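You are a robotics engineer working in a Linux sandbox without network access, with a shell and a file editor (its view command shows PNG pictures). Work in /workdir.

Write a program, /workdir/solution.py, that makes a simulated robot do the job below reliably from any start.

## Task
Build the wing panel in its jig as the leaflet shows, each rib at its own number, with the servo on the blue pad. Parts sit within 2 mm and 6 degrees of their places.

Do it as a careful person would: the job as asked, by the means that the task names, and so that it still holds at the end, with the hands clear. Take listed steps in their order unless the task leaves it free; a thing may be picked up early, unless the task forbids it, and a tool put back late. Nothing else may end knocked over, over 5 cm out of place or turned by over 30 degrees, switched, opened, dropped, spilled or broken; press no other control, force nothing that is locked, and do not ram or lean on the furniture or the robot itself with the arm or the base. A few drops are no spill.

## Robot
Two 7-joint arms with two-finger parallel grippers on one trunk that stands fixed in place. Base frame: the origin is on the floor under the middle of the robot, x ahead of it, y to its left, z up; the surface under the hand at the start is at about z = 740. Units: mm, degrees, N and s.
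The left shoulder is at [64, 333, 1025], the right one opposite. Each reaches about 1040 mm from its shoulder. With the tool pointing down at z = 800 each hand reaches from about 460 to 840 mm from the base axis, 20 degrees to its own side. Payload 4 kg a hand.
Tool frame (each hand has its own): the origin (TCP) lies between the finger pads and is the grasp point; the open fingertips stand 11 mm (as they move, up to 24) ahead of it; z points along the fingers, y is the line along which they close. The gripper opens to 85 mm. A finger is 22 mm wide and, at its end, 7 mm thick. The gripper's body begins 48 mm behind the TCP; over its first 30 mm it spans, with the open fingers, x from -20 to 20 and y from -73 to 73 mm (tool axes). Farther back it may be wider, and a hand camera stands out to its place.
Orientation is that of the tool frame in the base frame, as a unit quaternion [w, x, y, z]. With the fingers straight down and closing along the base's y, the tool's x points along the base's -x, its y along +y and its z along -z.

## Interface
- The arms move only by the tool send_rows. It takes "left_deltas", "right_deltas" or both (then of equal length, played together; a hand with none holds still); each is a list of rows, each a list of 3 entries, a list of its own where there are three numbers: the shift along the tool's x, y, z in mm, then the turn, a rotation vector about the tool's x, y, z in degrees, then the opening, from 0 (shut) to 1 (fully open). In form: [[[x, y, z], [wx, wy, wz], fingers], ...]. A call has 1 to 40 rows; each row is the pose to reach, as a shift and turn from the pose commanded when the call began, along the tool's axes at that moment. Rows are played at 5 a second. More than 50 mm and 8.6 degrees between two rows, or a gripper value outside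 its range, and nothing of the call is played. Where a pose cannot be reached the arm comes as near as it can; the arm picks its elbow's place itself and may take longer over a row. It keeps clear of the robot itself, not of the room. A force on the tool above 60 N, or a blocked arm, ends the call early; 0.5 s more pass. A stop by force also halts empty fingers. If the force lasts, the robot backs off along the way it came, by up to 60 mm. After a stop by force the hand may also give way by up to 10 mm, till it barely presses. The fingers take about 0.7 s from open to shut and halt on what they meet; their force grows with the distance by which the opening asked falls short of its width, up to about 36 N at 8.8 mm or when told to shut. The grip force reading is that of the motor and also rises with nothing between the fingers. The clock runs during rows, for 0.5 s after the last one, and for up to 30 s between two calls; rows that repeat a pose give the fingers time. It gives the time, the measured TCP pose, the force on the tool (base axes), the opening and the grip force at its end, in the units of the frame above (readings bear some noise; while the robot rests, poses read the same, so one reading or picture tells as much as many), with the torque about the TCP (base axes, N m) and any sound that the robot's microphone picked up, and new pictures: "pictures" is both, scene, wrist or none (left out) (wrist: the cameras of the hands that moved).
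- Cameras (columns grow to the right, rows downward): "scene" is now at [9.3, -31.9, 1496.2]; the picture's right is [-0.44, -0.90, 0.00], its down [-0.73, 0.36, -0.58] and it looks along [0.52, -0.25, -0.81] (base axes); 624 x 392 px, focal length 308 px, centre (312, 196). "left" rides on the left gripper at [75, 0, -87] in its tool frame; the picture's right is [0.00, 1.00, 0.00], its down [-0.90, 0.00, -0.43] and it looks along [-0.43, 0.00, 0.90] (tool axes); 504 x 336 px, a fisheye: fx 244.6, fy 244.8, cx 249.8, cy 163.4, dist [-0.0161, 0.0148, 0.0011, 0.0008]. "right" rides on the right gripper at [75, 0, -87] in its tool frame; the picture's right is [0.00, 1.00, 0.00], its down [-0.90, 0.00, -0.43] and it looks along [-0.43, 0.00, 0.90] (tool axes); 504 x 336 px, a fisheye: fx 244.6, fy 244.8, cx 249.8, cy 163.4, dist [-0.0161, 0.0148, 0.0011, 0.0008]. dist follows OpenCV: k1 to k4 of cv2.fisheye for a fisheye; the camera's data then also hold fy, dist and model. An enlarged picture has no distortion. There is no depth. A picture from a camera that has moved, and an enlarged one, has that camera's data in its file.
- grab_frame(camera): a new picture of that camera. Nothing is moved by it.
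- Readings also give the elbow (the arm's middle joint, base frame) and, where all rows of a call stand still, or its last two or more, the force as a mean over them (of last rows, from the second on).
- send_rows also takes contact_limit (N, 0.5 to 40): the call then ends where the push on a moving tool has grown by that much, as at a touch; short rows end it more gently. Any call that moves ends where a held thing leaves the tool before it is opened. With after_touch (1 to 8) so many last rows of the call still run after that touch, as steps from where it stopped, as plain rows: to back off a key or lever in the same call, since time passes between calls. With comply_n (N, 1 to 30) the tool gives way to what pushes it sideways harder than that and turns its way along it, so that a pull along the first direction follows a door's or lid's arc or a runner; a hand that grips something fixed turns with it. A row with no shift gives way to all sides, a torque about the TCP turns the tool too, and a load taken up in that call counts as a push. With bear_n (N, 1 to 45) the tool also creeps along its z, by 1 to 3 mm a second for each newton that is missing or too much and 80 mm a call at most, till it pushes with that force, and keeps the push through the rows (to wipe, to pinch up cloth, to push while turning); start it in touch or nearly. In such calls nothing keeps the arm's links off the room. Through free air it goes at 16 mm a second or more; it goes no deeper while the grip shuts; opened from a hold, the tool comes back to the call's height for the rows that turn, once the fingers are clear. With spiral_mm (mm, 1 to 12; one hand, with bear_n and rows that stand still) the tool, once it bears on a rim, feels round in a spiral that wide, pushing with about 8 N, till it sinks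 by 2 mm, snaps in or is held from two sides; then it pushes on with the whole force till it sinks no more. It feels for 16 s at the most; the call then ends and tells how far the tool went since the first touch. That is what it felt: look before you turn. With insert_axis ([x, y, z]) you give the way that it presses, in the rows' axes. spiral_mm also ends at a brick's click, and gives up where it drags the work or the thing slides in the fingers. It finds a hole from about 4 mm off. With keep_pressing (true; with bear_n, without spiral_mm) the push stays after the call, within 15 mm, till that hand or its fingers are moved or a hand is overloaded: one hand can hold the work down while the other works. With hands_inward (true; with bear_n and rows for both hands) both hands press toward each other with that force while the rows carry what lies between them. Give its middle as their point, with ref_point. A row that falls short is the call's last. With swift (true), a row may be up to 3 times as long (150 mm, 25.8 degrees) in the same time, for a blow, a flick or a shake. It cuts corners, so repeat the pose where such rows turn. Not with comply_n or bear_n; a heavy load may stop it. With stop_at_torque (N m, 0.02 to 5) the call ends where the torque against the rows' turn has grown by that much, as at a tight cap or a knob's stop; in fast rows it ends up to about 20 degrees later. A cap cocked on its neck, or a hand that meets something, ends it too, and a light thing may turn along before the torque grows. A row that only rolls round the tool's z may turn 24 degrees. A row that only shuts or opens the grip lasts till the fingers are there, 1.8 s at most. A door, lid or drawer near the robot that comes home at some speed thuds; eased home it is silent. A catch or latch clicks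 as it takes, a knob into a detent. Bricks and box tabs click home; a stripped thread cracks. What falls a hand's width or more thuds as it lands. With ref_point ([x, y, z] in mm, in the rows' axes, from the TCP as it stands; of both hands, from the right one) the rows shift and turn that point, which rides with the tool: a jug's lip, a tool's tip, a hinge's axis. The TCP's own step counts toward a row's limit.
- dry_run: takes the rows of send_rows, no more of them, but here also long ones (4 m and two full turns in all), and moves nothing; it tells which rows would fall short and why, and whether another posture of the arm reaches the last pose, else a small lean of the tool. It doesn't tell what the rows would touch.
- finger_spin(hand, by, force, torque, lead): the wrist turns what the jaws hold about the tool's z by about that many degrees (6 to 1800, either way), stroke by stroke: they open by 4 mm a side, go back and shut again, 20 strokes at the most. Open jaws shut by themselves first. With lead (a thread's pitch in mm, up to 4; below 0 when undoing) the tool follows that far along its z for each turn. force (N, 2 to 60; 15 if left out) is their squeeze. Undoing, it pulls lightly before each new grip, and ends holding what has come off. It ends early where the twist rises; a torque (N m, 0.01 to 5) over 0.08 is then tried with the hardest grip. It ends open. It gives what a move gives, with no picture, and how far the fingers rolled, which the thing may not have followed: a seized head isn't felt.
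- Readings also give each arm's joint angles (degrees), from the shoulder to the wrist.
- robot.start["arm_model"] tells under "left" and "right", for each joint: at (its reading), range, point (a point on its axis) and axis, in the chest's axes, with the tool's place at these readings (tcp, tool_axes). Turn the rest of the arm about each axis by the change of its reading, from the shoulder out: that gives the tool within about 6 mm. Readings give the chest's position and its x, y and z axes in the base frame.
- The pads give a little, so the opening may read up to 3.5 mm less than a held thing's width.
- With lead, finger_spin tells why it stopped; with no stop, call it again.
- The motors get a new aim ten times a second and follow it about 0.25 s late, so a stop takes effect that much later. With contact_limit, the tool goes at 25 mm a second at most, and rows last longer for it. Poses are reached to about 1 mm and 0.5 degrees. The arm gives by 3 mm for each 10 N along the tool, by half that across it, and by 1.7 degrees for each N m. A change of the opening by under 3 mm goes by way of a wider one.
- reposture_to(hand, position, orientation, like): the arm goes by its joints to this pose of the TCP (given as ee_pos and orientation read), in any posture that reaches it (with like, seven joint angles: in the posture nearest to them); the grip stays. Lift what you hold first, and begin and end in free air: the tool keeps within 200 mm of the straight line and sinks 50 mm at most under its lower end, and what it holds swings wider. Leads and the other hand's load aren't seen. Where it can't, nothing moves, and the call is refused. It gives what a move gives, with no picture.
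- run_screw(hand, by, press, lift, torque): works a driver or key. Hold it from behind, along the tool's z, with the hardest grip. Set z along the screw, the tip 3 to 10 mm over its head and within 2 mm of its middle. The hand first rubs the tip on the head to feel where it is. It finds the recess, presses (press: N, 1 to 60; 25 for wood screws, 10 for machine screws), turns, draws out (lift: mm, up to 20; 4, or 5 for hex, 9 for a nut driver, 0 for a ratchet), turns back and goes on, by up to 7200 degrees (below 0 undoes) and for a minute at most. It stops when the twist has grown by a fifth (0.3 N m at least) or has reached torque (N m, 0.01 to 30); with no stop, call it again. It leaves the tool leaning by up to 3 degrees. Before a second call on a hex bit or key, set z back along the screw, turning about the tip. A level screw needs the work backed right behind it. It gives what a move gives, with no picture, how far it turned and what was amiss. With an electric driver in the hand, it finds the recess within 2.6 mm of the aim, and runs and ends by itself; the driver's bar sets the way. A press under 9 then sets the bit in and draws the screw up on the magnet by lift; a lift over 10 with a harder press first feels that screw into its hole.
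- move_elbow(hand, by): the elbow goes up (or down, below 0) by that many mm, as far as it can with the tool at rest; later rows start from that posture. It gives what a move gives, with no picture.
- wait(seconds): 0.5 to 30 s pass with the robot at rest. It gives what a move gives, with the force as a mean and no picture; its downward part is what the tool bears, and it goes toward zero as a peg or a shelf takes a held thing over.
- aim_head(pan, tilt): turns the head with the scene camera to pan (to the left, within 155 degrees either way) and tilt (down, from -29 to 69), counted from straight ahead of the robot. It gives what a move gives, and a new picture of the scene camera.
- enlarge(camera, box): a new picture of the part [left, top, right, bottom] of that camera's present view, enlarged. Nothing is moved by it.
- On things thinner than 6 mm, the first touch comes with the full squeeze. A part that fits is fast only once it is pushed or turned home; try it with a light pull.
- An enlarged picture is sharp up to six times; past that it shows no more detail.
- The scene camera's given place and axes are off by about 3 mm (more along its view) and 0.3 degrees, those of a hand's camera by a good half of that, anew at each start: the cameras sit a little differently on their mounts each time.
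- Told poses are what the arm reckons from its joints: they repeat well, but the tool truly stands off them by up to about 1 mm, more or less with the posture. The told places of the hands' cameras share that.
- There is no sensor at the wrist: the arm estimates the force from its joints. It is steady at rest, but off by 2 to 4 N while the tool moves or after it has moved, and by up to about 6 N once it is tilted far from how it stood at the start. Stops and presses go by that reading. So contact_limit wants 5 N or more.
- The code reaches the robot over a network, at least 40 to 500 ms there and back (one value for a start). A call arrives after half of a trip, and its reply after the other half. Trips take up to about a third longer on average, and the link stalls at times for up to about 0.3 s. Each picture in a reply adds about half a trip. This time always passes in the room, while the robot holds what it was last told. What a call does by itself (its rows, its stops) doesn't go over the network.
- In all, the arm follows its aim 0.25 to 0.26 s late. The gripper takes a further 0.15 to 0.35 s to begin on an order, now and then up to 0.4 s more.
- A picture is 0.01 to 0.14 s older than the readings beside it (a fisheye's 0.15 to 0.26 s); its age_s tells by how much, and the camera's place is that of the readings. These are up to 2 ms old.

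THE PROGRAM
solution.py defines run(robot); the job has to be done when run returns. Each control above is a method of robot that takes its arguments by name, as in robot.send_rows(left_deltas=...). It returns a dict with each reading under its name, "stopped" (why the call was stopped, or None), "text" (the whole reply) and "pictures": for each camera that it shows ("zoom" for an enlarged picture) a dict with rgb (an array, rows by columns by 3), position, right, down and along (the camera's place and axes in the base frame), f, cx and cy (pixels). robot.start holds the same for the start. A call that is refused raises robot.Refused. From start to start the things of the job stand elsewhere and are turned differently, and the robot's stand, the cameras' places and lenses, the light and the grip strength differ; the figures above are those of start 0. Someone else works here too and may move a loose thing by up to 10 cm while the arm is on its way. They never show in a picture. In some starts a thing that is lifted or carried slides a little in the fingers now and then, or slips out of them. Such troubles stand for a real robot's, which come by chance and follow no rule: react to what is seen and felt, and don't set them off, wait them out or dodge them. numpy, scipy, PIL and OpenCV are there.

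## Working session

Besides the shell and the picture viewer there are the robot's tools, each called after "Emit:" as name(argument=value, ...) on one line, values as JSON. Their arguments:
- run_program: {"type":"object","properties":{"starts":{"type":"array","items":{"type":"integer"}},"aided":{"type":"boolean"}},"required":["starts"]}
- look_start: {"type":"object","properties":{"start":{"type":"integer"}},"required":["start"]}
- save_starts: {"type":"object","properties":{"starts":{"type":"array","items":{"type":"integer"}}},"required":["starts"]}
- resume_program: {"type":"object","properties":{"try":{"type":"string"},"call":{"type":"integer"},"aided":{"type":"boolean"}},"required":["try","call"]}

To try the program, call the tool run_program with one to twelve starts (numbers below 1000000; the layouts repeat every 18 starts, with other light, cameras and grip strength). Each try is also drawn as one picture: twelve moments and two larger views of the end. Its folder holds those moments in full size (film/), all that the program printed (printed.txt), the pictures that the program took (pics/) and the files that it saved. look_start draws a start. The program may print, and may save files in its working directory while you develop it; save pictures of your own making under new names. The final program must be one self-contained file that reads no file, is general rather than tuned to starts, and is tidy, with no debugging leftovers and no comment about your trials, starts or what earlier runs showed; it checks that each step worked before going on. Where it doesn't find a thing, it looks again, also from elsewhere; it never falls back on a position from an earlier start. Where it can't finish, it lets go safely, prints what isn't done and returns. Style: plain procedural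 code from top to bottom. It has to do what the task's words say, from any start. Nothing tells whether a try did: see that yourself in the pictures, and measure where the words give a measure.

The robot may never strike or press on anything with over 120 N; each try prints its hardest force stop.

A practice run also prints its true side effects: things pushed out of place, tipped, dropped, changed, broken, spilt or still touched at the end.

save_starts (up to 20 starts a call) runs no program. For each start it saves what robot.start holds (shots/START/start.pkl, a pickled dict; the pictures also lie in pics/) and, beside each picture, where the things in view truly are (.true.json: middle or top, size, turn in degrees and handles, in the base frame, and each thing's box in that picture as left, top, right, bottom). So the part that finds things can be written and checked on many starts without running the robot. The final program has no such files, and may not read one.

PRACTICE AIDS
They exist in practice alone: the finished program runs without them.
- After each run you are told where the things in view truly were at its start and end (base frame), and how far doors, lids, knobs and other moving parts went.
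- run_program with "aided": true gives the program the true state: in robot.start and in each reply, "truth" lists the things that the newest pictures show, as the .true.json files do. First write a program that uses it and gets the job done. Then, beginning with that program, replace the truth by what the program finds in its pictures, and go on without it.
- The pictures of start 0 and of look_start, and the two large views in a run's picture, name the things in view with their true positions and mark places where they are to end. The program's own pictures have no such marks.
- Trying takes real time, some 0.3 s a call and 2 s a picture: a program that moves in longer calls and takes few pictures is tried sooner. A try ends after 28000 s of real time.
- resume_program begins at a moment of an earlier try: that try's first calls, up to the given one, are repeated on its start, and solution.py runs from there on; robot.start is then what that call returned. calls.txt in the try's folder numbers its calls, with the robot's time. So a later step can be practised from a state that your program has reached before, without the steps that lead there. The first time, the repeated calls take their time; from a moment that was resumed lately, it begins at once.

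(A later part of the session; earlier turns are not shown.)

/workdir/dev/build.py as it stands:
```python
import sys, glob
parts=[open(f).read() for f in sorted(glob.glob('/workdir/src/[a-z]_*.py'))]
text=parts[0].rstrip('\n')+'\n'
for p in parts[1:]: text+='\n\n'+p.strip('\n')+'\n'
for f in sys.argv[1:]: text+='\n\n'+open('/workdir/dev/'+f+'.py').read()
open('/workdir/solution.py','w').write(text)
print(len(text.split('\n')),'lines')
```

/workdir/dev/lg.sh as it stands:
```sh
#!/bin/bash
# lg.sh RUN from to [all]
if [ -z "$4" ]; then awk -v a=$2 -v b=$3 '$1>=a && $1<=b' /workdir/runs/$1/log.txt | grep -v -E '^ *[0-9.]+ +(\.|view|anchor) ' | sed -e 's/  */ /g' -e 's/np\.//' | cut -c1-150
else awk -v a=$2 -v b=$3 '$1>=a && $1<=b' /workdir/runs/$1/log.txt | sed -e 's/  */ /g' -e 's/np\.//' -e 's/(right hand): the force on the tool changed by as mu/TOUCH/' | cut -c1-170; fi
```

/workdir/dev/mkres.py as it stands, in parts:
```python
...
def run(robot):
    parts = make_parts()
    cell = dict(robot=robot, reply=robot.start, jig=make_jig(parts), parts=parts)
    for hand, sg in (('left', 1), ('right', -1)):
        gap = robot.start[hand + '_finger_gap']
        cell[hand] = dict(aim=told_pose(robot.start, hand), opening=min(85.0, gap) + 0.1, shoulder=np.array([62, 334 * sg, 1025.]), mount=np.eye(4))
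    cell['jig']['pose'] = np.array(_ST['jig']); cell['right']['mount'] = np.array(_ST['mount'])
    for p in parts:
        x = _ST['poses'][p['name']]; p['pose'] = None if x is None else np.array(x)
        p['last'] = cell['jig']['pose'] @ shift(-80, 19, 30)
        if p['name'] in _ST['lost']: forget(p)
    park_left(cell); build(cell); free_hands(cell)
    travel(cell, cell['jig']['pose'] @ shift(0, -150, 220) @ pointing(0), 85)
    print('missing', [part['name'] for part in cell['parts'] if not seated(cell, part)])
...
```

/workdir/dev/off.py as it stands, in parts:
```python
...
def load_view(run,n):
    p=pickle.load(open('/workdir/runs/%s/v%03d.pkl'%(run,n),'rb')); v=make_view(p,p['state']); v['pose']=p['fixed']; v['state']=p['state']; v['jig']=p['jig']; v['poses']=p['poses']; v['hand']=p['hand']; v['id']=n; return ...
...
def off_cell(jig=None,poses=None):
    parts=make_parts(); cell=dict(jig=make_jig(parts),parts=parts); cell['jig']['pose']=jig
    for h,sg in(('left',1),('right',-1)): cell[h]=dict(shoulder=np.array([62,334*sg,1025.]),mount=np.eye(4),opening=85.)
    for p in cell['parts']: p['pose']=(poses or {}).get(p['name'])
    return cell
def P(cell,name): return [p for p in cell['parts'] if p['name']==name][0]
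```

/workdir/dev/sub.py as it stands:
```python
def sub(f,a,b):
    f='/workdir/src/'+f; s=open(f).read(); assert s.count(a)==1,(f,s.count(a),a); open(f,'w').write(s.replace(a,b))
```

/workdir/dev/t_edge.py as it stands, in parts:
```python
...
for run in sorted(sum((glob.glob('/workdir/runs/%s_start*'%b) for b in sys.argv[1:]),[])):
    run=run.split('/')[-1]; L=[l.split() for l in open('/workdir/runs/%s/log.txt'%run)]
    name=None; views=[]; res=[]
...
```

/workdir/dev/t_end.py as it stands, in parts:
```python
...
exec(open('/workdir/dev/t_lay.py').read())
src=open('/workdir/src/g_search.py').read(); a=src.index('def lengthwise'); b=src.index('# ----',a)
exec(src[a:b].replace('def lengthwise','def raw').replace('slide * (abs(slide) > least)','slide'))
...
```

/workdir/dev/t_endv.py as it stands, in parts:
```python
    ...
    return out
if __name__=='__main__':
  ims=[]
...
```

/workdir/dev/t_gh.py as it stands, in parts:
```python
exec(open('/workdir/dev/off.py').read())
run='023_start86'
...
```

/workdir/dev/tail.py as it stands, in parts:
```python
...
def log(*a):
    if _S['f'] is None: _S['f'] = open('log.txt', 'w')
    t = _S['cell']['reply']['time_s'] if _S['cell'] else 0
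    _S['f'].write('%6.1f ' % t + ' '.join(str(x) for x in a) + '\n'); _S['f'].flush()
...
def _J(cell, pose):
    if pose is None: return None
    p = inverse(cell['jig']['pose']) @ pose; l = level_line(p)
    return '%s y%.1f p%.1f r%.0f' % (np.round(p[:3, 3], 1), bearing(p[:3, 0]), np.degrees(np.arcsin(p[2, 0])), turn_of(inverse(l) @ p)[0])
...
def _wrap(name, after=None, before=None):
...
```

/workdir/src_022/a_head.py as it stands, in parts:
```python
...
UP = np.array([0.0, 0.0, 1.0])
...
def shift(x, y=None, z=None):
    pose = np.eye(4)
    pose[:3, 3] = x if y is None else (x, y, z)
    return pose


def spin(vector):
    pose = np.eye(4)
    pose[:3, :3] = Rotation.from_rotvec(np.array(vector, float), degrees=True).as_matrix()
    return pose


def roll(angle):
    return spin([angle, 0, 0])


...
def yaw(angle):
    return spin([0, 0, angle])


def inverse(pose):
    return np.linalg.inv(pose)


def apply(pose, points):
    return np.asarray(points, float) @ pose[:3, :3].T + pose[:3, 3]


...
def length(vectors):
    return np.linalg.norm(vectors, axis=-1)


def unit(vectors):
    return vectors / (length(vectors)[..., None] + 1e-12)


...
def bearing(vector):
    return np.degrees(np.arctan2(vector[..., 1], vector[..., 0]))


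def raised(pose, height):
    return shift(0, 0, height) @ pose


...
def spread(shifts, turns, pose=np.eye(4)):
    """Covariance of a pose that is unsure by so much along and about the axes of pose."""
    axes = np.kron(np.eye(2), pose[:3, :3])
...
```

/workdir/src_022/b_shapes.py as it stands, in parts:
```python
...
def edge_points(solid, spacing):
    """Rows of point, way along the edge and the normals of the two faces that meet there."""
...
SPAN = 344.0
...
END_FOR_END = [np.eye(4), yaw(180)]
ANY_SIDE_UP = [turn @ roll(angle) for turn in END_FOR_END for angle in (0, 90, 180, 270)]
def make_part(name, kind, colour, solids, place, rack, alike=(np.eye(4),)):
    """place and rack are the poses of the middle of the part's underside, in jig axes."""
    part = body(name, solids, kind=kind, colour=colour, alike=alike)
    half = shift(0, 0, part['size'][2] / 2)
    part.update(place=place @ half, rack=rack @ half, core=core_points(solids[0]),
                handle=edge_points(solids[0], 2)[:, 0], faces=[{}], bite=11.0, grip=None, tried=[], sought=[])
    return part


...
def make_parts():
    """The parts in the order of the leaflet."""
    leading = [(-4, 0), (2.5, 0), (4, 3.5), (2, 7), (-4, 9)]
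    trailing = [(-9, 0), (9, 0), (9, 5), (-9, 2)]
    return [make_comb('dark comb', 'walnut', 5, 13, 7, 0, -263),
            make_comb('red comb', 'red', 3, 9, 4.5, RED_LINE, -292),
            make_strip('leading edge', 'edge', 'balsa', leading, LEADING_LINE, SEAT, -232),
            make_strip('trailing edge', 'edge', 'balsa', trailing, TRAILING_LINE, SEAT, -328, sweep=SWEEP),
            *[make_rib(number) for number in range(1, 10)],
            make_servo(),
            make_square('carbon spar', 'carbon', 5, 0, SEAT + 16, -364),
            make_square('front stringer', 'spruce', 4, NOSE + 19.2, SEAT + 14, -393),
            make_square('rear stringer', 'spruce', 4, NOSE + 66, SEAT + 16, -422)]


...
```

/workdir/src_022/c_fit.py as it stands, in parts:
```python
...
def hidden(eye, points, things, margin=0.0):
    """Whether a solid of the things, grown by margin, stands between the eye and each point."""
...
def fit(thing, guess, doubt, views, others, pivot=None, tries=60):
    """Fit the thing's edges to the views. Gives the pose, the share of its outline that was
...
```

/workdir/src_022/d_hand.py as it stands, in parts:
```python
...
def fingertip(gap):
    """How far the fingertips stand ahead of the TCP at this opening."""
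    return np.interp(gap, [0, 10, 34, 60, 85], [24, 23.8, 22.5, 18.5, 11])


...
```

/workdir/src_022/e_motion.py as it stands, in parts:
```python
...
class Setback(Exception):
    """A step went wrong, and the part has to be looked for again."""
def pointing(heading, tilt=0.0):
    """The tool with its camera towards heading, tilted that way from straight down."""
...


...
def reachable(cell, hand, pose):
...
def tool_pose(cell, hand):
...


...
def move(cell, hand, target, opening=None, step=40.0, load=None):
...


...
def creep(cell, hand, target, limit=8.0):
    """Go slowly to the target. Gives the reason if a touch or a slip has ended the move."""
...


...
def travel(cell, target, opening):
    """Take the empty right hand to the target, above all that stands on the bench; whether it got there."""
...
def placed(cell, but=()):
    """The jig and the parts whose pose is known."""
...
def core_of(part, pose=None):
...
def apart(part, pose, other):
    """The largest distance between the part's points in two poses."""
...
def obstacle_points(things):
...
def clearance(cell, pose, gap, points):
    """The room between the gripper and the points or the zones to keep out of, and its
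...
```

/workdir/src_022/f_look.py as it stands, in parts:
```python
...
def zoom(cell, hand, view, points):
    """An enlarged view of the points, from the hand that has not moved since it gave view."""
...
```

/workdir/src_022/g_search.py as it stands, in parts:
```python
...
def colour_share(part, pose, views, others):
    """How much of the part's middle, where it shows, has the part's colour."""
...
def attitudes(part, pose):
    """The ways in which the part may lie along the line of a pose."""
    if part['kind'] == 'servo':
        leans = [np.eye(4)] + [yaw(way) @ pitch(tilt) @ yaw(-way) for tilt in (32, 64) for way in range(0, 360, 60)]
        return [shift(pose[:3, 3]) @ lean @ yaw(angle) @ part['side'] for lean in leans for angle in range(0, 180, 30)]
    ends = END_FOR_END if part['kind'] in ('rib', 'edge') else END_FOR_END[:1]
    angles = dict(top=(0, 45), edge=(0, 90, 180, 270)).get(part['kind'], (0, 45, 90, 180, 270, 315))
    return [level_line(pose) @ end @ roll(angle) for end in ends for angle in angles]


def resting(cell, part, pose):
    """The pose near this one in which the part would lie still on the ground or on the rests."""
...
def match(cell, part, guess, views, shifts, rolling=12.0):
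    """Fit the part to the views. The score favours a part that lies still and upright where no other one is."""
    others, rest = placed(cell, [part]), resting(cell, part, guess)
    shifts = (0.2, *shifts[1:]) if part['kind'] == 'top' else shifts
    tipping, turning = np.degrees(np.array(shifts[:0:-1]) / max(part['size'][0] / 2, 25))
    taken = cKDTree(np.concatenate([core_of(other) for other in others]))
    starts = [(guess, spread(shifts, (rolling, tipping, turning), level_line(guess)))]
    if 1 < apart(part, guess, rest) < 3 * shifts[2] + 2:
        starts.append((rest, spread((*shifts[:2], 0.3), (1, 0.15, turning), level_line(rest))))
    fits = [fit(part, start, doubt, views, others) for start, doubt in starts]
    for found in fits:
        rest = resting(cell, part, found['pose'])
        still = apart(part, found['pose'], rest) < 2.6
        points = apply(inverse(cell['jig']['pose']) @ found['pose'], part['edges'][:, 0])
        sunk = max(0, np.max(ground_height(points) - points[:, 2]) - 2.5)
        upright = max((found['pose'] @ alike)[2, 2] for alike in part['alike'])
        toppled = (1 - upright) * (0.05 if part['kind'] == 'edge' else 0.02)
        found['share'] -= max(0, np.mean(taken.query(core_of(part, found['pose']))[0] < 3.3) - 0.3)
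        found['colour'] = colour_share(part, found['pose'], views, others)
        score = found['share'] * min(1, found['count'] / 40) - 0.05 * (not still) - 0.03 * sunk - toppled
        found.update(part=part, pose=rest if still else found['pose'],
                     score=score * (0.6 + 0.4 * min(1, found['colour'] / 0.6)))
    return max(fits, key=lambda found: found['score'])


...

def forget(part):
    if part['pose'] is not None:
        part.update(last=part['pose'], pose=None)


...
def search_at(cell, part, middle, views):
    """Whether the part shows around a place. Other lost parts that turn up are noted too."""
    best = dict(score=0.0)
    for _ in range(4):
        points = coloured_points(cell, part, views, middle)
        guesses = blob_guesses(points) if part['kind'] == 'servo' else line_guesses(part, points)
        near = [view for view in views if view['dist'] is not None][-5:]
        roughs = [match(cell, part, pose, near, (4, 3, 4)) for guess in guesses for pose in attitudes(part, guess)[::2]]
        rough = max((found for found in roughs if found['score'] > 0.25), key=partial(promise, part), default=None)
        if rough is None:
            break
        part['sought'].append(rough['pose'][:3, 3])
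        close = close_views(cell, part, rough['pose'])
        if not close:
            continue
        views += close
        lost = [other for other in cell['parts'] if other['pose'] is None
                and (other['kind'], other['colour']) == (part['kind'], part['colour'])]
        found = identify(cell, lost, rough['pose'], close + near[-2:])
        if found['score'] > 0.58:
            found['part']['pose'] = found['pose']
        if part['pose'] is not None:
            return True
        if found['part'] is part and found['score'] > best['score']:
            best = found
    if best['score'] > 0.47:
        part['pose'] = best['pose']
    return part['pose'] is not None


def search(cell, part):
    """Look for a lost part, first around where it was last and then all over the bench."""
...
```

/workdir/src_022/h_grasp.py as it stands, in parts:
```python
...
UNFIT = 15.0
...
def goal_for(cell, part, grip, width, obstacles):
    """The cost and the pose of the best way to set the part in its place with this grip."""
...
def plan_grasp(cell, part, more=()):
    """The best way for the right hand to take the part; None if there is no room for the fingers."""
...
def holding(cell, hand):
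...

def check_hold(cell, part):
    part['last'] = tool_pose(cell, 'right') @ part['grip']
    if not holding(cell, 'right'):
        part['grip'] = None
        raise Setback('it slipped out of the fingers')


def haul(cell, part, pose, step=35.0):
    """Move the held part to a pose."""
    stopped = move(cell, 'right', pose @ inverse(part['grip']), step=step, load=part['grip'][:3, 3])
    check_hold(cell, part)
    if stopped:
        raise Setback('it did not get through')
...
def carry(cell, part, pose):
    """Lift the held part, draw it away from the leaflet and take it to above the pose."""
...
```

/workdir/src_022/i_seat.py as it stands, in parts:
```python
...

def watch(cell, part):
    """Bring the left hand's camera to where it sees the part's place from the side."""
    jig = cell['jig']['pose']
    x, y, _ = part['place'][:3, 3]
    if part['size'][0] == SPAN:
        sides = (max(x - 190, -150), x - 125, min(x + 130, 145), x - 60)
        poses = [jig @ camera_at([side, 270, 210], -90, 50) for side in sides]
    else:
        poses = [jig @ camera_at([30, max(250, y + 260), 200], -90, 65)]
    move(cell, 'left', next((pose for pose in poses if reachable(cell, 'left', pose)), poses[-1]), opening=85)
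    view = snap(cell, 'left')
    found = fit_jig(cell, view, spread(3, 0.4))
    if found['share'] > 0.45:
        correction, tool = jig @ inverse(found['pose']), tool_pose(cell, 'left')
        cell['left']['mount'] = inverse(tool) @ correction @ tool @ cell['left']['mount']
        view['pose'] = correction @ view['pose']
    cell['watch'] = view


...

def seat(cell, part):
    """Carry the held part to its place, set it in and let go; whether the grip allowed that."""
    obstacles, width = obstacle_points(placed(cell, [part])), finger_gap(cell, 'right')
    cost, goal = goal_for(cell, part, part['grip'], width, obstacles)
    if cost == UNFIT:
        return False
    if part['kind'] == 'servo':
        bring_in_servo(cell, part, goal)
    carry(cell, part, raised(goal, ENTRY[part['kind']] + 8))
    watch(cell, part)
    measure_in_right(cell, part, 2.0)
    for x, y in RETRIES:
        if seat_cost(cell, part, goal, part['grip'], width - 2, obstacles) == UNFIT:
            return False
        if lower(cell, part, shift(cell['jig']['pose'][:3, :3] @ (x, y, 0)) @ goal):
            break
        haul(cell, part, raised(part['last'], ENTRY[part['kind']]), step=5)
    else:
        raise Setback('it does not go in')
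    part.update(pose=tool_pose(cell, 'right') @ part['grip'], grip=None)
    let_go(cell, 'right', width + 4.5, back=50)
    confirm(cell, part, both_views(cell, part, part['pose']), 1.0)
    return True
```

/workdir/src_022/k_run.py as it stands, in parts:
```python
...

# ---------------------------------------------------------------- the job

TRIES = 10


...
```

View /workdir/v/m.png

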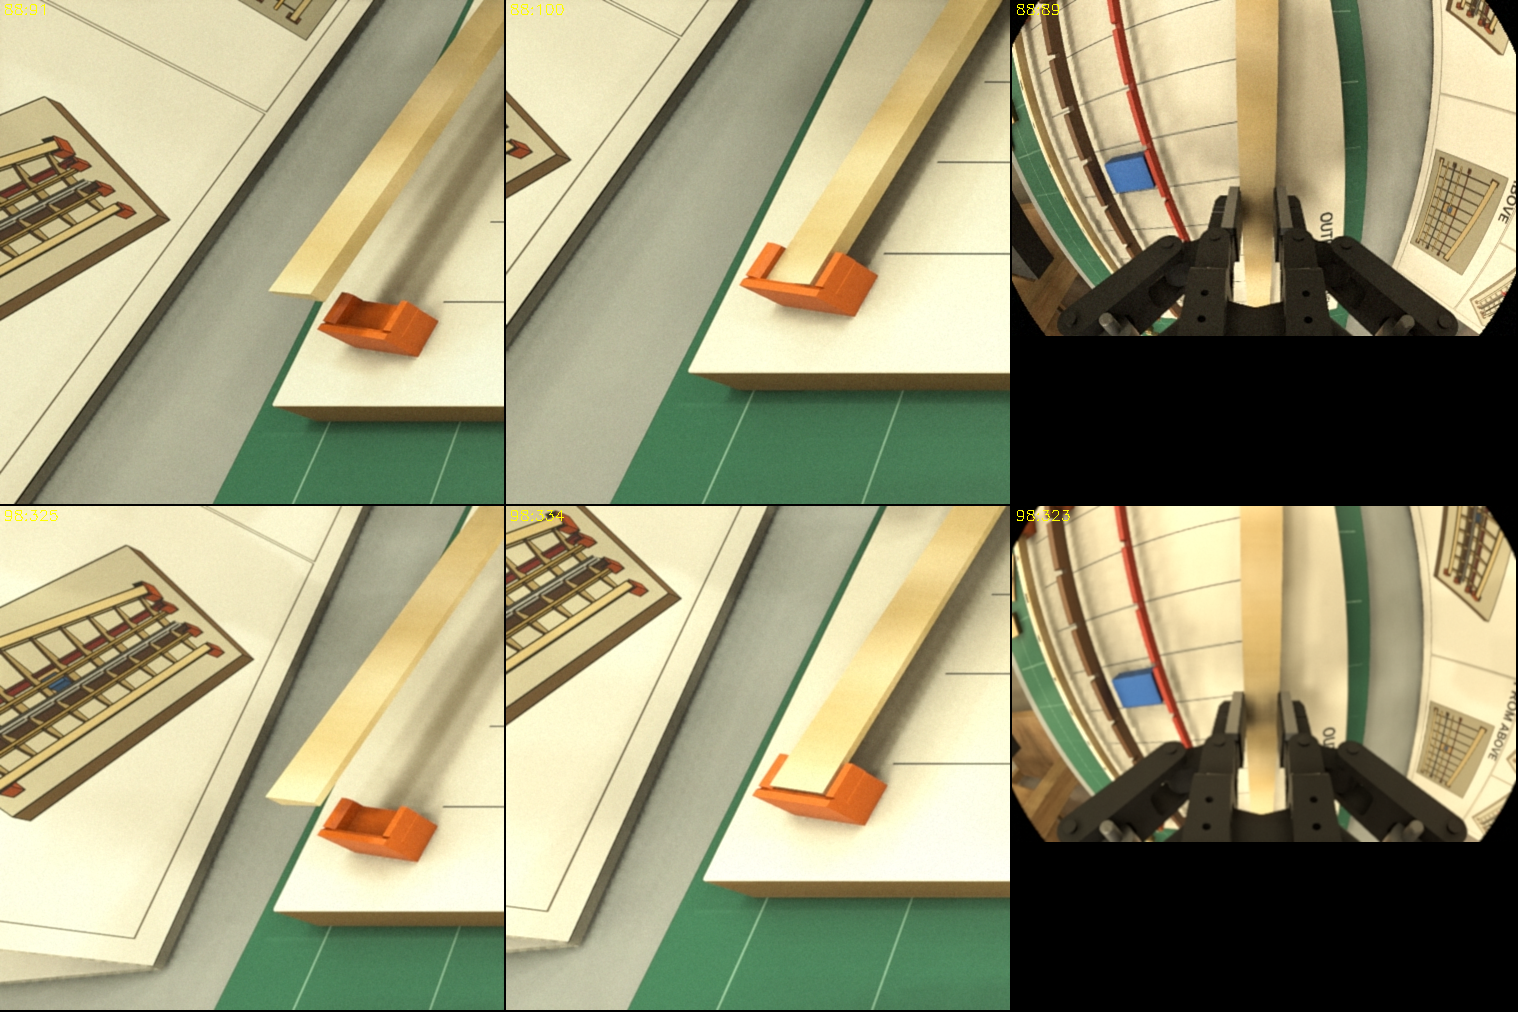

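```bash
cd /workdir; cat > dev/t_att.py <<'EOF'
exec(open('/workdir/dev/off.py').read())
import re
def cases(run, name):
    L=open('/workdir/runs/%s/log.txt'%run).read().split('\n')
    cur=None; views=[]; seen=False
    for i,l in enumerate(L):
        if '=====' in l: cur=l.split('===== ')[1].strip(); seen=False
        m=re.search(r'view (\d+)',l)
        if m: views.append(int(m.group(1)))
        if ' held ' in l and cur==name and not seen and 'zoom' in ''.join(L[i-3:i]):
            seen=True
            err=np.array([float(x) for x in l.split('err [')[1].split(']')[0].split()])
            v=load_view(run,views[-1])
            cell=off_cell(v['jig'],v['poses']); part=P(cell,name); part['pose']=None
            goal=cell['jig']['pose']@part['place']
            pose=shift(goal[:3,3]+err[:3])@spin(err[3:])@shift(-goal[:3,3])@goal
            yield l[:7],cell,part,pose,v
def scores(cell,part,pose,v,n):
    end=np.sign(pose[1,0]); fine=edge_points(part['solids'][0],0.7)
    stub=dict(part,edges=fine[end*fine[:,0,0]>SPAN/2-n])
    piv=apply(pose,[end*SPAN/2,0,0])
    return [fit(stub,pose@roll(a),spread((1,1.5,1.5),(5,0.1,0.1),pose),[v],placed(cell,[part]),pivot=piv,tries=150) for a in (0,90,180,270)]
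if __name__=='__main__':
  for run in sys.argv[1:]:
    for name in ('leading edge','trailing edge'):
        for t,cell,part,pose,v in cases(run,name):
            print(run[-2:],name[:5],t,*[np.array([f['share'] for f in scores(cell,part,pose,v,n)]) for n in (8,16)])
EOF
python3 dev/t_att.py 023_start98 023_start86 023_start87 023_start88 023_start89 023_start90 023_start91 023_start92 023_start93 020_start7{6,7,8,9}
```

```text
98 leadi  814.2  [0.59 0.42 0.47 0.36] [0.61 0.52 0.54 0.37]
98 trail 1379.0  [0.75 0.37 0.8  0.4 ] [0.79 0.51 0.82 0.51]
98 trail 1502.5  [0.67 0.36 0.82 0.36] [0.72 0.39 0.82 0.38]
98 trail 1619.8  [0.61 0.34 0.74 0.38] [0.68 0.51 0.77 0.49]
98 trail 1735.7  [0.68 0.41 0.77 0.33] [0.72 0.39 0.77 0.54]
98 trail 1849.9  [0.76 0.44 0.79 0.47] [0.79 0.42 0.81 0.47]
86 leadi  347.7  [0.74 0.51 0.61 0.53] [0.79 0.5  0.74 0.51]
86 leadi 1846.3  [0.75 0.5  0.64 0.5 ] [0.8  0.5  0.77 0.51]
86 leadi 2167.7  [0.73 0.48 0.67 0.51] [0.78 0.5  0.78 0.51]
86 trail  392.0  [0.74 0.51 0.67 0.36] [0.79 0.36 0.73 0.39]
86 trail 1897.9  [0.75 0.44 0.62 0.39] [0.79 0.46 0.7  0.42]
86 trail 3208.1  [0.67 0.23 0.63 0.39] [0.73 0.47 0.64 0.43]
87 leadi  410.6  [0.38 0.43 0.31 0.33] [0.54 0.42 0.37 0.39]
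87 leadi  599.8  [0.45 0.47 0.64 0.38] [0.58 0.47 0.69 0.41]
87 leadi  643.4  [0.65 0.55 0.51 0.33] [0.72 0.53 0.73 0.39]
87 trail  701.3  [0.86 0.47 0.7  0.43] [0.88 0.39 0.76 0.48]
88 leadi  329.1  [0.69 0.42 0.52 0.43] [0.69 0.44 0.58 0.43]
88 trail  378.3  [0.68 0.28 0.62 0.42] [0.74 0.47 0.71 0.43]
89 leadi  391.4  [0.76 0.52 0.57 0.58] [0.77 0.51 0.65 0.54]
89 trail  559.3  [0.77 0.28 0.68 0.37] [0.82 0.37 0.75 0.44]
90 leadi  253.9  [0.8  0.51 0.56 0.63] [0.8  0.49 0.64 0.57]
90 trail  304.9  [0.68 0.5  0.62 0.44] [0.74 0.5  0.65 0.45]
91 leadi  460.3  [0.71 0.5  0.5  0.56] [0.71 0.49 0.57 0.53]
91 trail  522.2  [0.77 0.29 0.62 0.43] [0.81 0.48 0.7  0.43]
92 leadi  457.1  [0.75 0.52 0.51 0.47] [0.75 0.5  0.59 0.46]
92 trail  600.9  [0.65 0.21 0.61 0.26] [0.71 0.31 0.65 0.28]
93 leadi  310.4  [0.76 0.47 0.55 0.43] [0.77 0.61 0.64 0.44]
93 trail  361.9  [0.65 0.26 0.62 0.26] [0.72 0.28 0.64 0.39]
76 leadi  363.0  [0.78 0.53 0.55 0.55] [0.78 0.55 0.63 0.52]
76 trail  410.7  [0.73 0.39 0.77 0.29] [0.79 0.42 0.74 0.41]
77 leadi  314.3  [0.74 0.47 0.61 0.4 ] [0.77 0.47 0.68 0.42]
77 trail  369.2  [0.76 0.28 0.61 0.24] [0.8  0.49 0.69 0.32]
78 leadi  339.0  [0.73 0.46 0.55 0.42] [0.75 0.56 0.62 0.43]
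78 trail  392.5  [0.71 0.27 0.63 0.22] [0.76 0.31 0.71 0.42]
79 leadi  653.7  [0.24 0.32 0.18 0.19] [0.16 0.21 0.12 0.13]
79 leadi  704.2  [0.23 0.32 0.18 0.12] [0.16 0.21 0.13 0.08]
79 leadi  755.0  [0.12 0.29 0.17 0.11] [0.08 0.2  0.11 0.08]
79 leadi  806.1  [0.16 0.3  0.14 0.11] [0.09 0.2  0.09 0.08]
79 leadi  860.1  [0.24 0.3  0.18 0.12] [0.16 0.19 0.13 0.08]
79 leadi  914.6  [0.15 0.32 0.2  0.11] [0.1  0.21 0.13 0.08]
79 leadi  967.8  [0.14 0.31 0.13 0.11] [0.1  0.21 0.09 0.07]
79 leadi 1034.0  [0.24 0.32 0.13 0.05] [0.17 0.21 0.08 0.04]
```

```bash
cd /workdir; cp -r src src_023; cat dev/sub.py; cat dev/t_srch.py | head -40; grep -n -E "SEARCH rib 7|SEARCHED rib 7" runs/023_start86/log.txt | cut -c1-100; dev/lg.sh 023_start86 1085 1140 all | cut -c1-130 | grep -v confirm
```

```text
def sub(f,a,b):
    f='/workdir/src/'+f; s=open(f).read(); assert s.count(a)==1,(f,s.count(a),a); open(f,'w').write(s.replace(a,b))
import sys; args=sys.argv[1:]; __name__='x'
exec(open('/workdir/dev/t_lay.py').read())
import re
def LV(run,n):
    v=load_view(run,n); return v
for run in args:
    start=int(run.split('start')[1])
    tc,out=truth_cell(start%18)
    lines=open('/workdir/runs/%s/log.txt'%run).read().split('\n')
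    segs=[]; cur=None
    for l in lines:
        w=l.split()
        if len(w)<2: continue
        if w[1]=='=====': break
        if w[1]=='SEARCH': cur=dict(name=' '.join(w[2:]),views=[]); segs.append(cur)
        if w[1]=='view' and cur: cur['views'].append(int(w[2]))
    cell=off_cell(LV(run,5)['jig'])
    print('==',run)
    for p,t in out: print('   truth',p['name'],Js(tc,p['pose']))
    it=iter([5,6,7,8]); look=lambda *a,**k:[anchor(cell,LV(run,next(it)))]
    _m=match
    def match(*a,**k):
        r=_m(*a,**k); R.append(r); return r
    R=[]
    survey(cell)
    print('   survey', ' '.join('%.2f/%.2f'%(r['share'],r['colour']) for r in R),'lost',[p['name'] for p in cell['parts'] if p['pose'] is None])
    match=_m
    for s in segs:
        p=P(cell,s['name']); t0=time.time()
        if p['pose'] is not None: print('   skip',s['name']); continue
        vs=[anchor(cell,LV(run,n)) for n in s['views'][:8]]
        calls=[]
        def close_views(c,part,pose):
            calls.append(pose); return vs[4:]
        _id=identify
        def identify(*a):
            r=_id(*a); print('      rough',Js(cell,calls[-1]),'->',r['part']['name'],'%.2f %.2f %.2f'%(r['score'],r['share'],r['colour']),Js(cell,r['pose'])); return r
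        last=np.clip(apply(inverse(cell['jig']['pose']), p['last'][:3, 3])[:2], (-120, -520), (110, 340))
        ok=search_at(cell,p,last,vs[:4]); identify=_id
        print('   search',s['name'],ok,ok and Js(cell,p['pose']),'%.0fs'%(time.time()-t0))
881:1122.9 SEARCH rib 7 [-14.9 104.1  53. ] y-0.2 p-0.3 r0
918:1179.1 SEARCHED rib 7 True [106.  -30.2   6.3] y-97.8 p-3.0 r-154
991:1272.2 SEARCH rib 7 [105.7 -31.    5.2] y-99.7 p-2.5 r-154
1210:1807.0 SEARCHED rib 7 True [-41.7  16.7  15.9] y-90.0 p0.3 r-25
1404:2019.0 SEARCH rib 7 [-43.1  17.4  12.6] y-89.9 p-0.2 r-20
1454:2130.0 SEARCHED rib 7 True [104.1 -47.1   7. ] y-99.1 p-0.4 r48
1578:2271.6 SEARCH rib 7 [104.9 -44.8   6.8] y-99.1 p-0.4 r49
1908:3171.2 SEARCHED rib 7 True [-47.2 244.1   5.8] y-6.6 p11.4 r21
1085.3 . r 14 [-82.6 405.5 95.2] h0 s0 res [ 0.4 0.6 0.2 0.1 -0.1 -0.1] F [-0.8, -0.6, -0.3] gap 14.8 
1086.5 . r 3 [-82.6 405.5 68.5] h0 s0 res [ 0.6 -0. 0.6 0.1 -0.1 -0.1] F [-2.0, -0.4, -0.1] gap 14.8 
1086.5 view 241 right 
1088.0 . r 4 [-82.6 405. 47.5] h0 s0 res [ 0.4 -0.3 -0. 0.1 -0.1 -0.1] F [-2.2, -1.1, -1.0] gap 14.8 
1091.0 . r 12 [-82.6 405.1 23.5] h0 s0 res [-0.6 0.2 -0. 0.1 0.1 -0.1] F [-0.5, 0.4, -0.2] gap 14.8 
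1092.8 . r 4 [-82.8 405.1 23.5] h-0 s0 res [-0.4 0.1 -0. 0.1 -0.1 -0.1] F [-0.2, 0.4, 0.1] gap 3.2 
1094.7 . r 7 [-83. 405.1 76.5] h-0 s0 res [ 0.4 0.2 0.1 -0.3 0.2 -0.1] F [-0.6, 0.3, -0.5] gap 3.2 
1097.4 . r 17 [ 26. -76. 76.2] h0 s0 res [-39.3 180.2 -0.4 0. 0.3 -0.2] F [-1.0, -1.3, 0.5] gap 0.0 row 11 (right hand): the held 
1097.4 SETBACK in check_hold it slipped out of the fingers
1097.4 INSPECT
1098.6 . r 3 [-13.8 104.1 95.1] h-0 s0 res [-0.9 3. 0.3 0. -0. 0.2] F [-1.8, -1.1, 0.1] gap 0.0 
1100.4 . r 6 [ 14.7 -0. 149.3] h-0 s12 res [ 0.3 -0.6 -0.7 0.4 0.1 0.2] F [-2.1, 1.1, 0.0] gap 85.2 
1100.4 view 242 right 
1105.5 . r 22 [ 4.2 6.7 139. ] h165 s10 res [-0.1 -0.2 -0.8 -0.1 -0.1 0.1] F [-1.6, 0.2, 0.3] gap 85.2 
1106.7 . r 3 [ 4.2 6.7 139. ] h165 s10 res [ 0.2 -0.1 0. -0.1 -0.1 -0.1] F [-0.7, 0.0, -0.1] gap 85.2 
1106.7 view 243 right 
1111.8 . r 22 [ 20.9 -14.9 139. ] h0 s7 res [-0.2 -0.3 -0.3 -0. -0.1 -0.1] F [-2.2, -1.2, 0.0] gap 85.2 
1115.4 . r 15 [ 29.9 -26.7 139. ] h-90 s10 res [ 0.3 0.1 -0.4 0.2 -0. 0.1] F [-1.3, -1.0, -0.4] gap 85.2 
1115.4 view 244 right 
1119.1 . r 15 [ 30.1 -0.1 141.4] h0 s0 res [0.4 0. 0.2 0. 0. 0.1] F [-1.3, -1.5, -0.2] gap 85.2 
1119.1 view 245 right 
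1122.9 . r 15 [ 29.8 26.5 139.1] h90 s10 res [-0.1 0.3 0.1 0. 0.1 -0. ] F [-0.5, -0.1, -0.1] gap 85.2 
1122.9 view 246 right 
1122.9 INSPECTED unseated ['rib 7', 'rib 8', 'rib 9'] lost ['rib 7']
1122.9 jig now [ 420.15 -230.27 767.18] [-0.04 0.05 -0.13]
1122.9 SEARCH rib 7 [-14.9 104.1 53. ] y-0.2 p-0.3 r0
1127.8 . r 16 [-41.6 103.9 139. ] h-180 s10 res [-0.2 0.2 -0.1 0. 0.1 -0.1] F [-1.4, -0.3, -0.3] gap 85.2 
1127.8 view 247 right 
1132.9 . r 22 [-25.3 87.8 139. ] h15 s7 res [-0.6 -0.1 -0.1 -0. -0.1 0.1] F [-1.1, 0.7, 1.0] gap 85.2 
1136.9 . r 17 [-15. 77.4 139. ] h-90 s10 res [ 0.4 -0.2 -0.4 0.1 0. -0.1] F [-1.3, -0.8, -0.3] gap 85.2 
1136.9 view 248 right 
```

```bash
cd /workdir; cat > /tmp/e1.py <<'EOF'
exec(open('/workdir/dev/sub.py').read())
sub('h_grasp.py','''def check_hold(cell, part):
    part['last'] = tool_pose(cell, 'right') @ part['grip']
    if not holding(cell, 'right'):
        part['grip'] = None
        raise Setback('it slipped out of the fingers')


def haul(cell, part, pose, step=35.0):
    """Move the held part to a pose."""
    stopped = move(cell, 'right', pose @ inverse(part['grip']), step=step, load=part['grip'][:3, 3])
    check_hold(cell, part)
''','''def check_hold(cell, part, back=(0, 0, 0)):
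    """Note where the held part is; if it has gone, it fell so far back from here."""
    part['last'] = tool_pose(cell, 'right') @ part['grip']
    if not holding(cell, 'right'):
        part.update(grip=None, last=shift(back) @ part['last'])
        raise Setback('it slipped out of the fingers')


def haul(cell, part, pose, step=35.0):
    """Move the held part to a pose. A slip stops the arm about four rows late."""
    start = cell['right']['aim'] @ part['grip']
    stopped = move(cell, 'right', pose @ inverse(part['grip']), step=step, load=part['grip'][:3, 3])
    back = (start - cell['right']['aim'] @ part['grip'])[:3, 3]
    check_hold(cell, part, unit(back) * min(length(back), 4 * step * bool(stopped)))
''')
sub('g_search.py','''    """The ways in which the part may lie along the line of a pose."""
''','''    """The ways in which the part may lie along the line of a pose. A strip doesn't swap its ends as it falls."""
''')
sub('g_search.py','''    ends = END_FOR_END if part['kind'] in ('rib', 'edge') else END_FOR_END[:1]
''','''    ends = END_FOR_END if part['kind'] == 'rib' else [yaw(180 * (pose[:3, 0] @ part['last'][:3, 0] < 0))]
''')
sub('g_search.py','''    """Fit the part to the views. The score favours a part that lies still and upright where no other one is."""
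''','''    """Fit the part to the views. The score favours a part that lies still, upright and in the open."""
''')
sub('g_search.py','''        found['share'] -= max(0, np.mean(taken.query(core_of(part, found['pose']))[0] < 3.3) - 0.3)
        found['colour'] = colour_share(part, found['pose'], views, others)
        score = found['share'] * min(1, found['count'] / 40) - 0.05 * (not still) - 0.03 * sunk - toppled
''','''        core = core_of(part, found['pose'])
        in_open = 1 - np.mean(hidden(found['pose'][:3, 3] + 1000 * UP, core, others[1:]))
        found['share'] -= max(0, np.mean(taken.query(core)[0] < 3.3) - 0.3)
        found['colour'] = colour_share(part, found['pose'], views, others)
        score = found['share'] * min(1, found['count'] / 40, 2 * in_open) - 0.05 * (not still) - 0.03 * sunk - toppled
''')
sub('g_search.py','''            found['part']['pose'] = found['pose']
''','''            found['part'].update(pose=found['pose'], strayed=True)
''')
sub('g_search.py','''        part['pose'] = best['pose']
    return''','''        part.update(pose=best['pose'], strayed=True)
    return''')
sub('b_shapes.py','''handle=edge_points(solids[0], 2)[:, 0], faces=[{}], bite=11.0, grip=None, tried=[], sought=[])''',
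'''handle=edge_points(solids[0], 2)[:, 0], faces=[{}], bite=11.0,
                grip=None, strayed=False, tried=[], sought=[])''')
sub('i_seat.py','''def watch(cell, part):
    """Bring the left hand's camera to where it sees the part's place from the side."""
    jig = cell['jig']['pose']
    x, y, _ = part['place'][:3, 3]
    if part['size'][0] == SPAN:
''','''def watch(cell, x, y, long):
    """Bring the left hand's camera to where it sees a short or a long part's place (jig axes) from the side."""
    jig = cell['jig']['pose']
    if long:
''')
sub('i_seat.py','''    watch(cell, part)
''','''    watch(cell, *part['place'][:2, 3], long=part['size'][0] == SPAN)
''')
sub('i_seat.py','''def seat(cell, part):
''','''def check_section(cell, part):
    """Show one end of a held edge strip to the left camera, to tell by its section which side is up."""
    pose = cell['jig']['pose'] @ shift(10, 0, 130) @ yaw(90)
    carry(cell, part, pose)
    watch(cell, 0, 20, long=False)
    end, edges = apply(part['last'], [SPAN / 2, 0, 0]), edge_points(part['solids'][0], 0.7)
    stubs, views = dict(part, edges=edges[np.abs(edges[:, 0, 0]) > SPAN / 2 - 8]), [zoom(cell, 'left', cell['watch'], end[None])]
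    fits = [fit(stubs, part['last'] @ turn, spread((3, 2, 3), (5, 0.3, 0.3), pose), views, [], pivot=end, tries=150)
            for turn in ANY_SIDE_UP]
    part['grip'] = part['grip'] @ ANY_SIDE_UP[np.argmax([found['share'] for found in fits])]


def seat(cell, part):
''')
sub('i_seat.py','''    if cost == UNFIT:
        return False
    if part['kind'] == 'servo':
''','''    if cost < UNFIT and part['kind'] == 'edge' and part['strayed']:
        check_section(cell, part)
        cost, goal = goal_for(cell, part, part['grip'], width, obstacles)
    if cost == UNFIT:
        return False
    if part['kind'] == 'servo':
''')
sub('k_run.py','''

# ---------------------------------------------------------------- the job
''','''

def plan_shove(cell, part):
    """Where the shut fingers start and how far they go, to push the part along its length to where it can be taken."""
    obstacles, own = obstacle_points(placed(cell, [part])), apply(part['pose'], part['handle'])
    floor = own[:, 2].min()
    walls = cKDTree(obstacles[obstacles[:, 2] > floor + 1, :2])
    for distance, end in product((45, 75, 105, 135), (-1, 1)):
        way = -end * distance * unit(part['pose'][:3, 0] * (1, 1, 0))
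        pose, swept = shift(way) @ part['pose'], own + np.linspace(0, 1, 9)[:, None, None] * way
        if walls.query(swept[..., :2])[0].min() < min(2, walls.query(own[:, :2])[0].min() - 2):
            continue
        x, y, _ = own[end * part['handle'][:, 0] > part['size'][0] / 2 - 1].mean(0)
        tools = [shift(x, y, floor + fingertip(0)) @ yaw(bearing(way)) @ shift(-20, side, 0) @ pointing(heading)
                 for side in (0, 4, -4, 8, -8, 10, -10) for heading in (90, -90)]
        for tool in tools:
            path = [shift(t * (way + 13 * unit(way))) @ raised(tool, 1) for t in np.linspace(0, 1, 9)]
            if all(reachable(cell, 'right', step) and clearance(cell, step, 0, obstacles)[0] > 1 for step in path):
                if apart(part, pose, resting(cell, part, pose)) < 4 and plan_grasp(cell, dict(part, pose=pose, strips=[part])):
                    return tool, way
                break
    return None


def shove(cell, part):
    """Push a part that lies along a wall, too near it for the fingers, out into the open."""
    plan = plan_shove(cell, part)
    if plan is not None and travel(cell, raised(plan[0], 24), 0):
        tool, way = plan
        creep(cell, 'right', raised(tool, -6), limit=6)
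        move(cell, 'right', raised(cell['right']['aim'], 0.5))
        creep(cell, 'right', shift(way + 13 * unit(way)) @ cell['right']['aim'])
        move(cell, 'right', shift(30 * UP - 5 * unit(way)) @ cell['right']['aim'], step=15)
        part['pose'] = shift(way) @ part['pose']


# ---------------------------------------------------------------- the job
''')
sub('k_run.py','''    forget(part)
    raise Setback('there is no room for the fingers')
''','''    shove(cell, part)
    forget(part)
    raise Setback('there is no room for the fingers')
''')
EOF
python3 /tmp/e1.py; cat > dev/t_shove.py <<'EOF'
exec(open('/workdir/dev/off.py').read())
import re
for run,name,t in (('023_start87','front stringer',1750),('023_start92','rib 3',1105)):
    L=[l for l in open('/workdir/runs/%s/log.txt'%run) if l.split()[0].replace('.','').isdigit()]
    n=[int(re.search(r'view (\d+)',l).group(1)) for l in L if ' view ' in l and float(l.split()[0])<t+1][-1]
    v=load_view(run,n); cell=off_cell(v['jig'],v['poses']); part=P(cell,name)
    t0=time.time(); g=plan_grasp(cell,part); t1=time.time(); p=plan_shove(cell,part); t2=time.time()
    print(run,n,g,'%.1f %.1f'%(t1-t0,t2-t1)); 
    if p: print(inverse(v['jig'])@p[0],p[1])
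EOF
python3 dev/t_shove.py
```

```text
023_start87 453 None 0.3 0.3
[[   0.01    1.     -0.   -168.1 ]
 [   1.     -0.01   -0.   -454.8 ]
 [  -0.     -0.     -1.     -2.94]
 [   0.      0.      0.      1.  ]] [45.   -0.41  0.  ]
023_start92 222 None 0.3 0.4
[[ -0.01   1.     0.   -17.76]
 [  1.     0.01   0.   209.62]
 [  0.     0.    -1.     5.96]
 [  0.     0.     0.     1.  ]] [45.   0.4 -0. ]
```

```bash
cd /workdir; sed -i "s/        p\['last'\] = cell\['jig'\]\['pose'\] @ shift(-80, 19, 30)/        p['last'] = cell['jig']['pose'] @ shift(-80, 19, 30) if x is None else p['pose']/" dev/mkres.py; python3 dev/mkres.py 023_start87 453; python3 dev/build.py tail res; awk '{print}' runs/023_start87/calls.txt | grep -E ' 17(4[5-9]|50)\.' | head; head -3 runs/023_start87/calls.txt; grep -E ' 110[3-5]\.' runs/023_start92/calls.txt;  grep -E ' 146[89]\.' runs/023_start98/calls.txt; dev/lg.sh 023_start87 1745 1751 all
```

```text
1955 lines
1054 1745.6 s send_rows
1055 1745.7 s grab_frame
1056 1747.1 s send_rows
1057 1749.0 s send_rows
1058 1750.1 s send_rows
1059 1750.2 s grab_frame
1 4.6 s send_rows
2 9.2 s send_rows
3 14.2 s send_rows
533 1104.2 s send_rows
534 1105.3 s send_rows
535 1105.4 s grab_frame
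699 1469.1 s send_rows
700 1469.4 s grab_frame
1745.6 . r 4 [ 24.3 -374.9 35.6] h-90 s40 res [-0.8 -0.2 -0.5 0.2 0.2 0.1] F [0.6, -1.0, 2.8] gap 85.2 
1745.6 view 452 right 
1745.6 anchor 0.00 0
1747.1 . r 4 [ 24.2 -374.8 95.4] h-90 s40 res [ 0.3 0.3 -0.1 0.1 0.1 0.1] F [-0.1, 0.0, 0.4] gap 85.2 
1749.0 . r 6 [ 24.3 -415.1 95.5] h-90 s10 res [-0.4 -0.5 -0.4 -0.2 0.2 0.1] F [-0.3, -1.1, 0.9] gap 85.2 
1750.1 . r 3 [ 24.2 -415.1 64.6] h-90 s10 res [-0.3 -0.3 -0. 0.2 -0.1 0.1] F [-2.7, -0.3, 0.4] gap 85.2 
1750.1 view 453 right 
1750.1 anchor 0.00 0
1750.1 ends 0.00
1750.1 confirm front stringer True 0.88/1.00 360 [ 23.9 -448.8 -25. ] y179.3 p-0.0 r90 
1750.1 grasp front stringer None
1750.1 PAIR front stringer None False
1750.1 grasp front stringer None
1750.1 PAIR front stringer None False
1750.1 SETBACK in fetch there is no room for the fingers
1750.1 INSPECT
```

```bash
cd /workdir; cat >> dev/tail.py <<'EOF'
_wrap('shove', lambda r, cell, part: log('SHOVED', part['name'], _J(cell, part['pose'])), lambda cell, part: log('SHOVE'))
_wrap('check_section', lambda r, cell, part: log('SECTION', part['name'], _J(cell, tool_pose(cell, 'right') @ part['grip']), np.array(_shares[-8:])))
_shares = []
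_wrap('fit', lambda r, *a, **k: _shares.append(r['share']))
EOF
python3 dev/build.py tail res
```

```text
1959 lines
```

Emit:
resume_program(try="023_start87", call=1059)

```text
start 87: the program crashed; ended at 1753 s after 31 calls; force stops 0; side effects: none; picture: runs/024_start87/film.png
truly, at the start (base frame, mm): leading edge strip middle [640.0, -562.0, 765.0], turned -180.0 degrees; dark comb spar middle [640.0, -593.0, 767.0], turned 180.0 degrees; red comb spar middle [640.0, -622.0, 765.0], turned 180.0 degrees; trailing edge strip middle [640.0, -658.0, 763.0], turned -180.0 degrees; carbon spar middle [640.0, -694.0, 763.0], turned 180.0 degrees; spruce stringer middle [647.0, -809.0, 742.0], turned -7.0 degrees; spruce stringer middle [640.0, -752.0, 763.0], turned 180.0 degrees; wing rib middle [722.0, -25.0, 767.0], turned -90.0 degrees; wing rib middle [722.0, 55.0, 767.0], turned -90.0 degrees; wing rib middle [722.0, -65.0, 767.0], turned -90.0 degrees; wing rib middle [722.0, 15.0, 767.0], turned -90.0 degrees; wing rib middle [538.0, 35.0, 767.0], turned -90.0 degrees; wing rib middle [538.0, -45.0, 767.0], turned -90.0 degrees; wing rib middle [538.0, 75.0, 767.0], turned -90.0 degrees; wing rib middle [538.0, -85.0, 767.0], turned -90.0 degrees; wing rib middle [538.0, -5.0, 767.0], turned -90.0 degrees
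truly, at the end (base frame, mm): leading edge strip middle [574.0, -330.0, 781.0], turned -90.0 degrees; dark comb spar middle [621.0, -330.0, 783.0], turned -90.0 degrees; red comb spar middle [673.0, -330.0, 781.0], turned -90.0 degrees; trailing edge strip middle [735.0, -330.0, 779.0], turned -99.0 degrees; carbon spar middle [621.0, -330.0, 795.0], turned -90.0 degrees; spruce stringer middle [644.0, -779.0, 742.0], turned -1.0 degrees; spruce stringer middle [640.0, -658.0, 763.0], turned 180.0 degrees; wing rib middle [663.0, -177.0, 787.0], turned -90.0 degrees; wing rib middle [660.0, -215.0, 787.0], turned -90.0 degrees; wing rib middle [658.0, -254.0, 787.0], turned -90.0 degrees; wing rib middle [655.0, -291.0, 787.0], turned -90.0 degrees; wing rib middle [652.0, -329.0, 787.0], turned -90.0 degrees; wing rib middle [649.0, -368.0, 787.0], turned -90.0 degrees; wing rib middle [646.0, -405.0, 787.0], turned -90.0 degrees; wing rib middle [643.0, -443.0, 787.0], turned -90.0 degrees; wing rib middle [640.0, -481.0, 787.0], turned -90.0 degrees
a number from 0 to 1
front stringer: 1.0011764705882353 is not a number from 0 to 1
front stringer: 1.0011764705882353 is not a number from 0 to 1
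front stringer: 1.0011764705882353 is not a number from 0 to 1
front stringer: 1.0011764705882353 is not a number from 0 to 1
front stringer: 1.0011764705882353 is not a number from 0 to 1
front stringer: 1.0011764705882353 is not a number from 0 to 1
front stringer: 1.0011764705882353 is not a number from 0 to 1
front stringer: 1.0011764705882353 is not a number from 0 to 1
front stringer: 1.0011764705882353 is not a number from 0 to 1
front stringer: 1.0011764705882353 is not a number from 0 to 1
front stringer: 1.0011764705882353 is not a number from 0 to 1
front stringer: 1.0011764705882353 is not a number from 0 to 1
front stringer: 1.0011764705882353 is not a number from 0 to 1
front stringer: 1.0011764705882353 is not a number from 0 to 1
front stringer: 1.0011764705882353 is not a number from 0 to 1
front stringer: 1.0011764705882353 is not a number from 0 to 1
front stringer: 1.0011764705882353 is not a number from 0 to 1
Traceback (most recent call last):
  File "solution.py", line 1957, in run
    travel(cell, cell['jig']['pose'] @ shift(0, -150, 220) @ pointing(0), 85)
    ~~~~~~^^^^^^^^^^^^^^^^^^^^^^^^^^^^^^^^^^^^^^^^^^^^^^^^^^^^^^^^^^^^^^^^^^^
  File "solution.py", line 648, in travel
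    move(cell, 'right', raised(now, level - now[2, 3]))
    ~~~~^^^^^^^^^^^^^^^^^^^^^^^^^^^^^^^^^^^^^^^^^^^^^^^
  File "solution.py", line 605, in move
    return follow(cell, hand, waypoints(cell, hand, target, step, load) + [target] * 2)
  File "solution.py", line 596, in follow
    stopped = play(cell, hand, path[max(0, first - 1):first + 22], **options)
  File "solution.py", line 1884, in play
    s = _play(cell, hand, path, **options); r = cell['reply']
  File "solution.py", line 585, in play
    cell['reply'] = cell['robot'].send_rows(**{hand + '_deltas': rows}, **options)
                    ~~~~~~~~~~~~~~~~~~~~~~~^^^^^^^^^^^^^^^^^^^^^^^^^^^^^^^^^^^^^^^
Refused: 1.0011764705882353 is not a number from 0 to 1
```

```bash
cd /workdir; sed -i "s/opening=min(85.0, gap) + 0.1/opening=min(85.0, gap + 0.1)/" dev/mkres.py; python3 dev/mkres.py 023_start87 453; python3 dev/build.py tail res; grep -c "def shove" solution.py; grep -n "opening=min" solution.py
```

```text
1959 lines
1
1950:        cell[hand] = dict(aim=told_pose(robot.start, hand), opening=min(85.0, gap + 0.1), shoulder=np.array([62, 334 * sg, 1025.]), mount=np.eye(4))
```

Emit:
resume_program(try="023_start87", call=1059)

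```text
start 87: the program ran to its end; ended at 2069 s after 200 calls; force stops 0; side effects: none; picture: runs/025_start87/film.png
truly, at the start (base frame, mm): leading edge strip middle [640.0, -562.0, 765.0], turned -180.0 degrees; dark comb spar middle [640.0, -593.0, 767.0], turned 180.0 degrees; red comb spar middle [640.0, -622.0, 765.0], turned 180.0 degrees; trailing edge strip middle [640.0, -658.0, 763.0], turned -180.0 degrees; carbon spar middle [640.0, -694.0, 763.0], turned 180.0 degrees; spruce stringer middle [647.0, -809.0, 742.0], turned -7.0 degrees; spruce stringer middle [640.0, -752.0, 763.0], turned 180.0 degrees; wing rib middle [722.0, -25.0, 767.0], turned -90.0 degrees; wing rib middle [722.0, 55.0, 767.0], turned -90.0 degrees; wing rib middle [722.0, -65.0, 767.0], turned -90.0 degrees; wing rib middle [722.0, 15.0, 767.0], turned -90.0 degrees; wing rib middle [538.0, 35.0, 767.0], turned -90.0 degrees; wing rib middle [538.0, -45.0, 767.0], turned -90.0 degrees; wing rib middle [538.0, 75.0, 767.0], turned -90.0 degrees; wing rib middle [538.0, -85.0, 767.0], turned -90.0 degrees; wing rib middle [538.0, -5.0, 767.0], turned -90.0 degrees
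truly, at the end (base frame, mm): leading edge strip middle [574.0, -330.0, 781.0], turned -90.0 degrees; dark comb spar middle [620.0, -330.0, 783.0], turned -90.0 degrees; red comb spar middle [672.0, -330.0, 781.0], turned -90.0 degrees; trailing edge strip middle [735.0, -330.0, 779.0], turned -99.0 degrees; carbon spar middle [620.0, -330.0, 795.0], turned -90.0 degrees; spruce stringer middle [597.0, -330.0, 793.0], turned 90.0 degrees; spruce stringer middle [644.0, -330.0, 795.0], turned -90.0 degrees; wing rib middle [664.0, -177.0, 787.0], turned -90.0 degrees; wing rib middle [661.0, -216.0, 787.0], turned -90.0 degrees; wing rib middle [658.0, -253.0, 787.0], turned -90.0 degrees; wing rib middle [654.0, -291.0, 787.0], turned -90.0 degrees; wing rib middle [651.0, -329.0, 787.0], turned -90.0 degrees; wing rib middle [648.0, -367.0, 787.0], turned -90.0 degrees; wing rib middle [645.0, -405.0, 787.0], turned -90.0 degrees; wing rib middle [642.0, -443.0, 787.0], turned -90.0 degrees; wing rib middle [639.0, -481.0, 787.0], turned -90.0 degrees
front stringer: there is no room for the fingers
front stringer: it slipped out of the fingers
missing []
```

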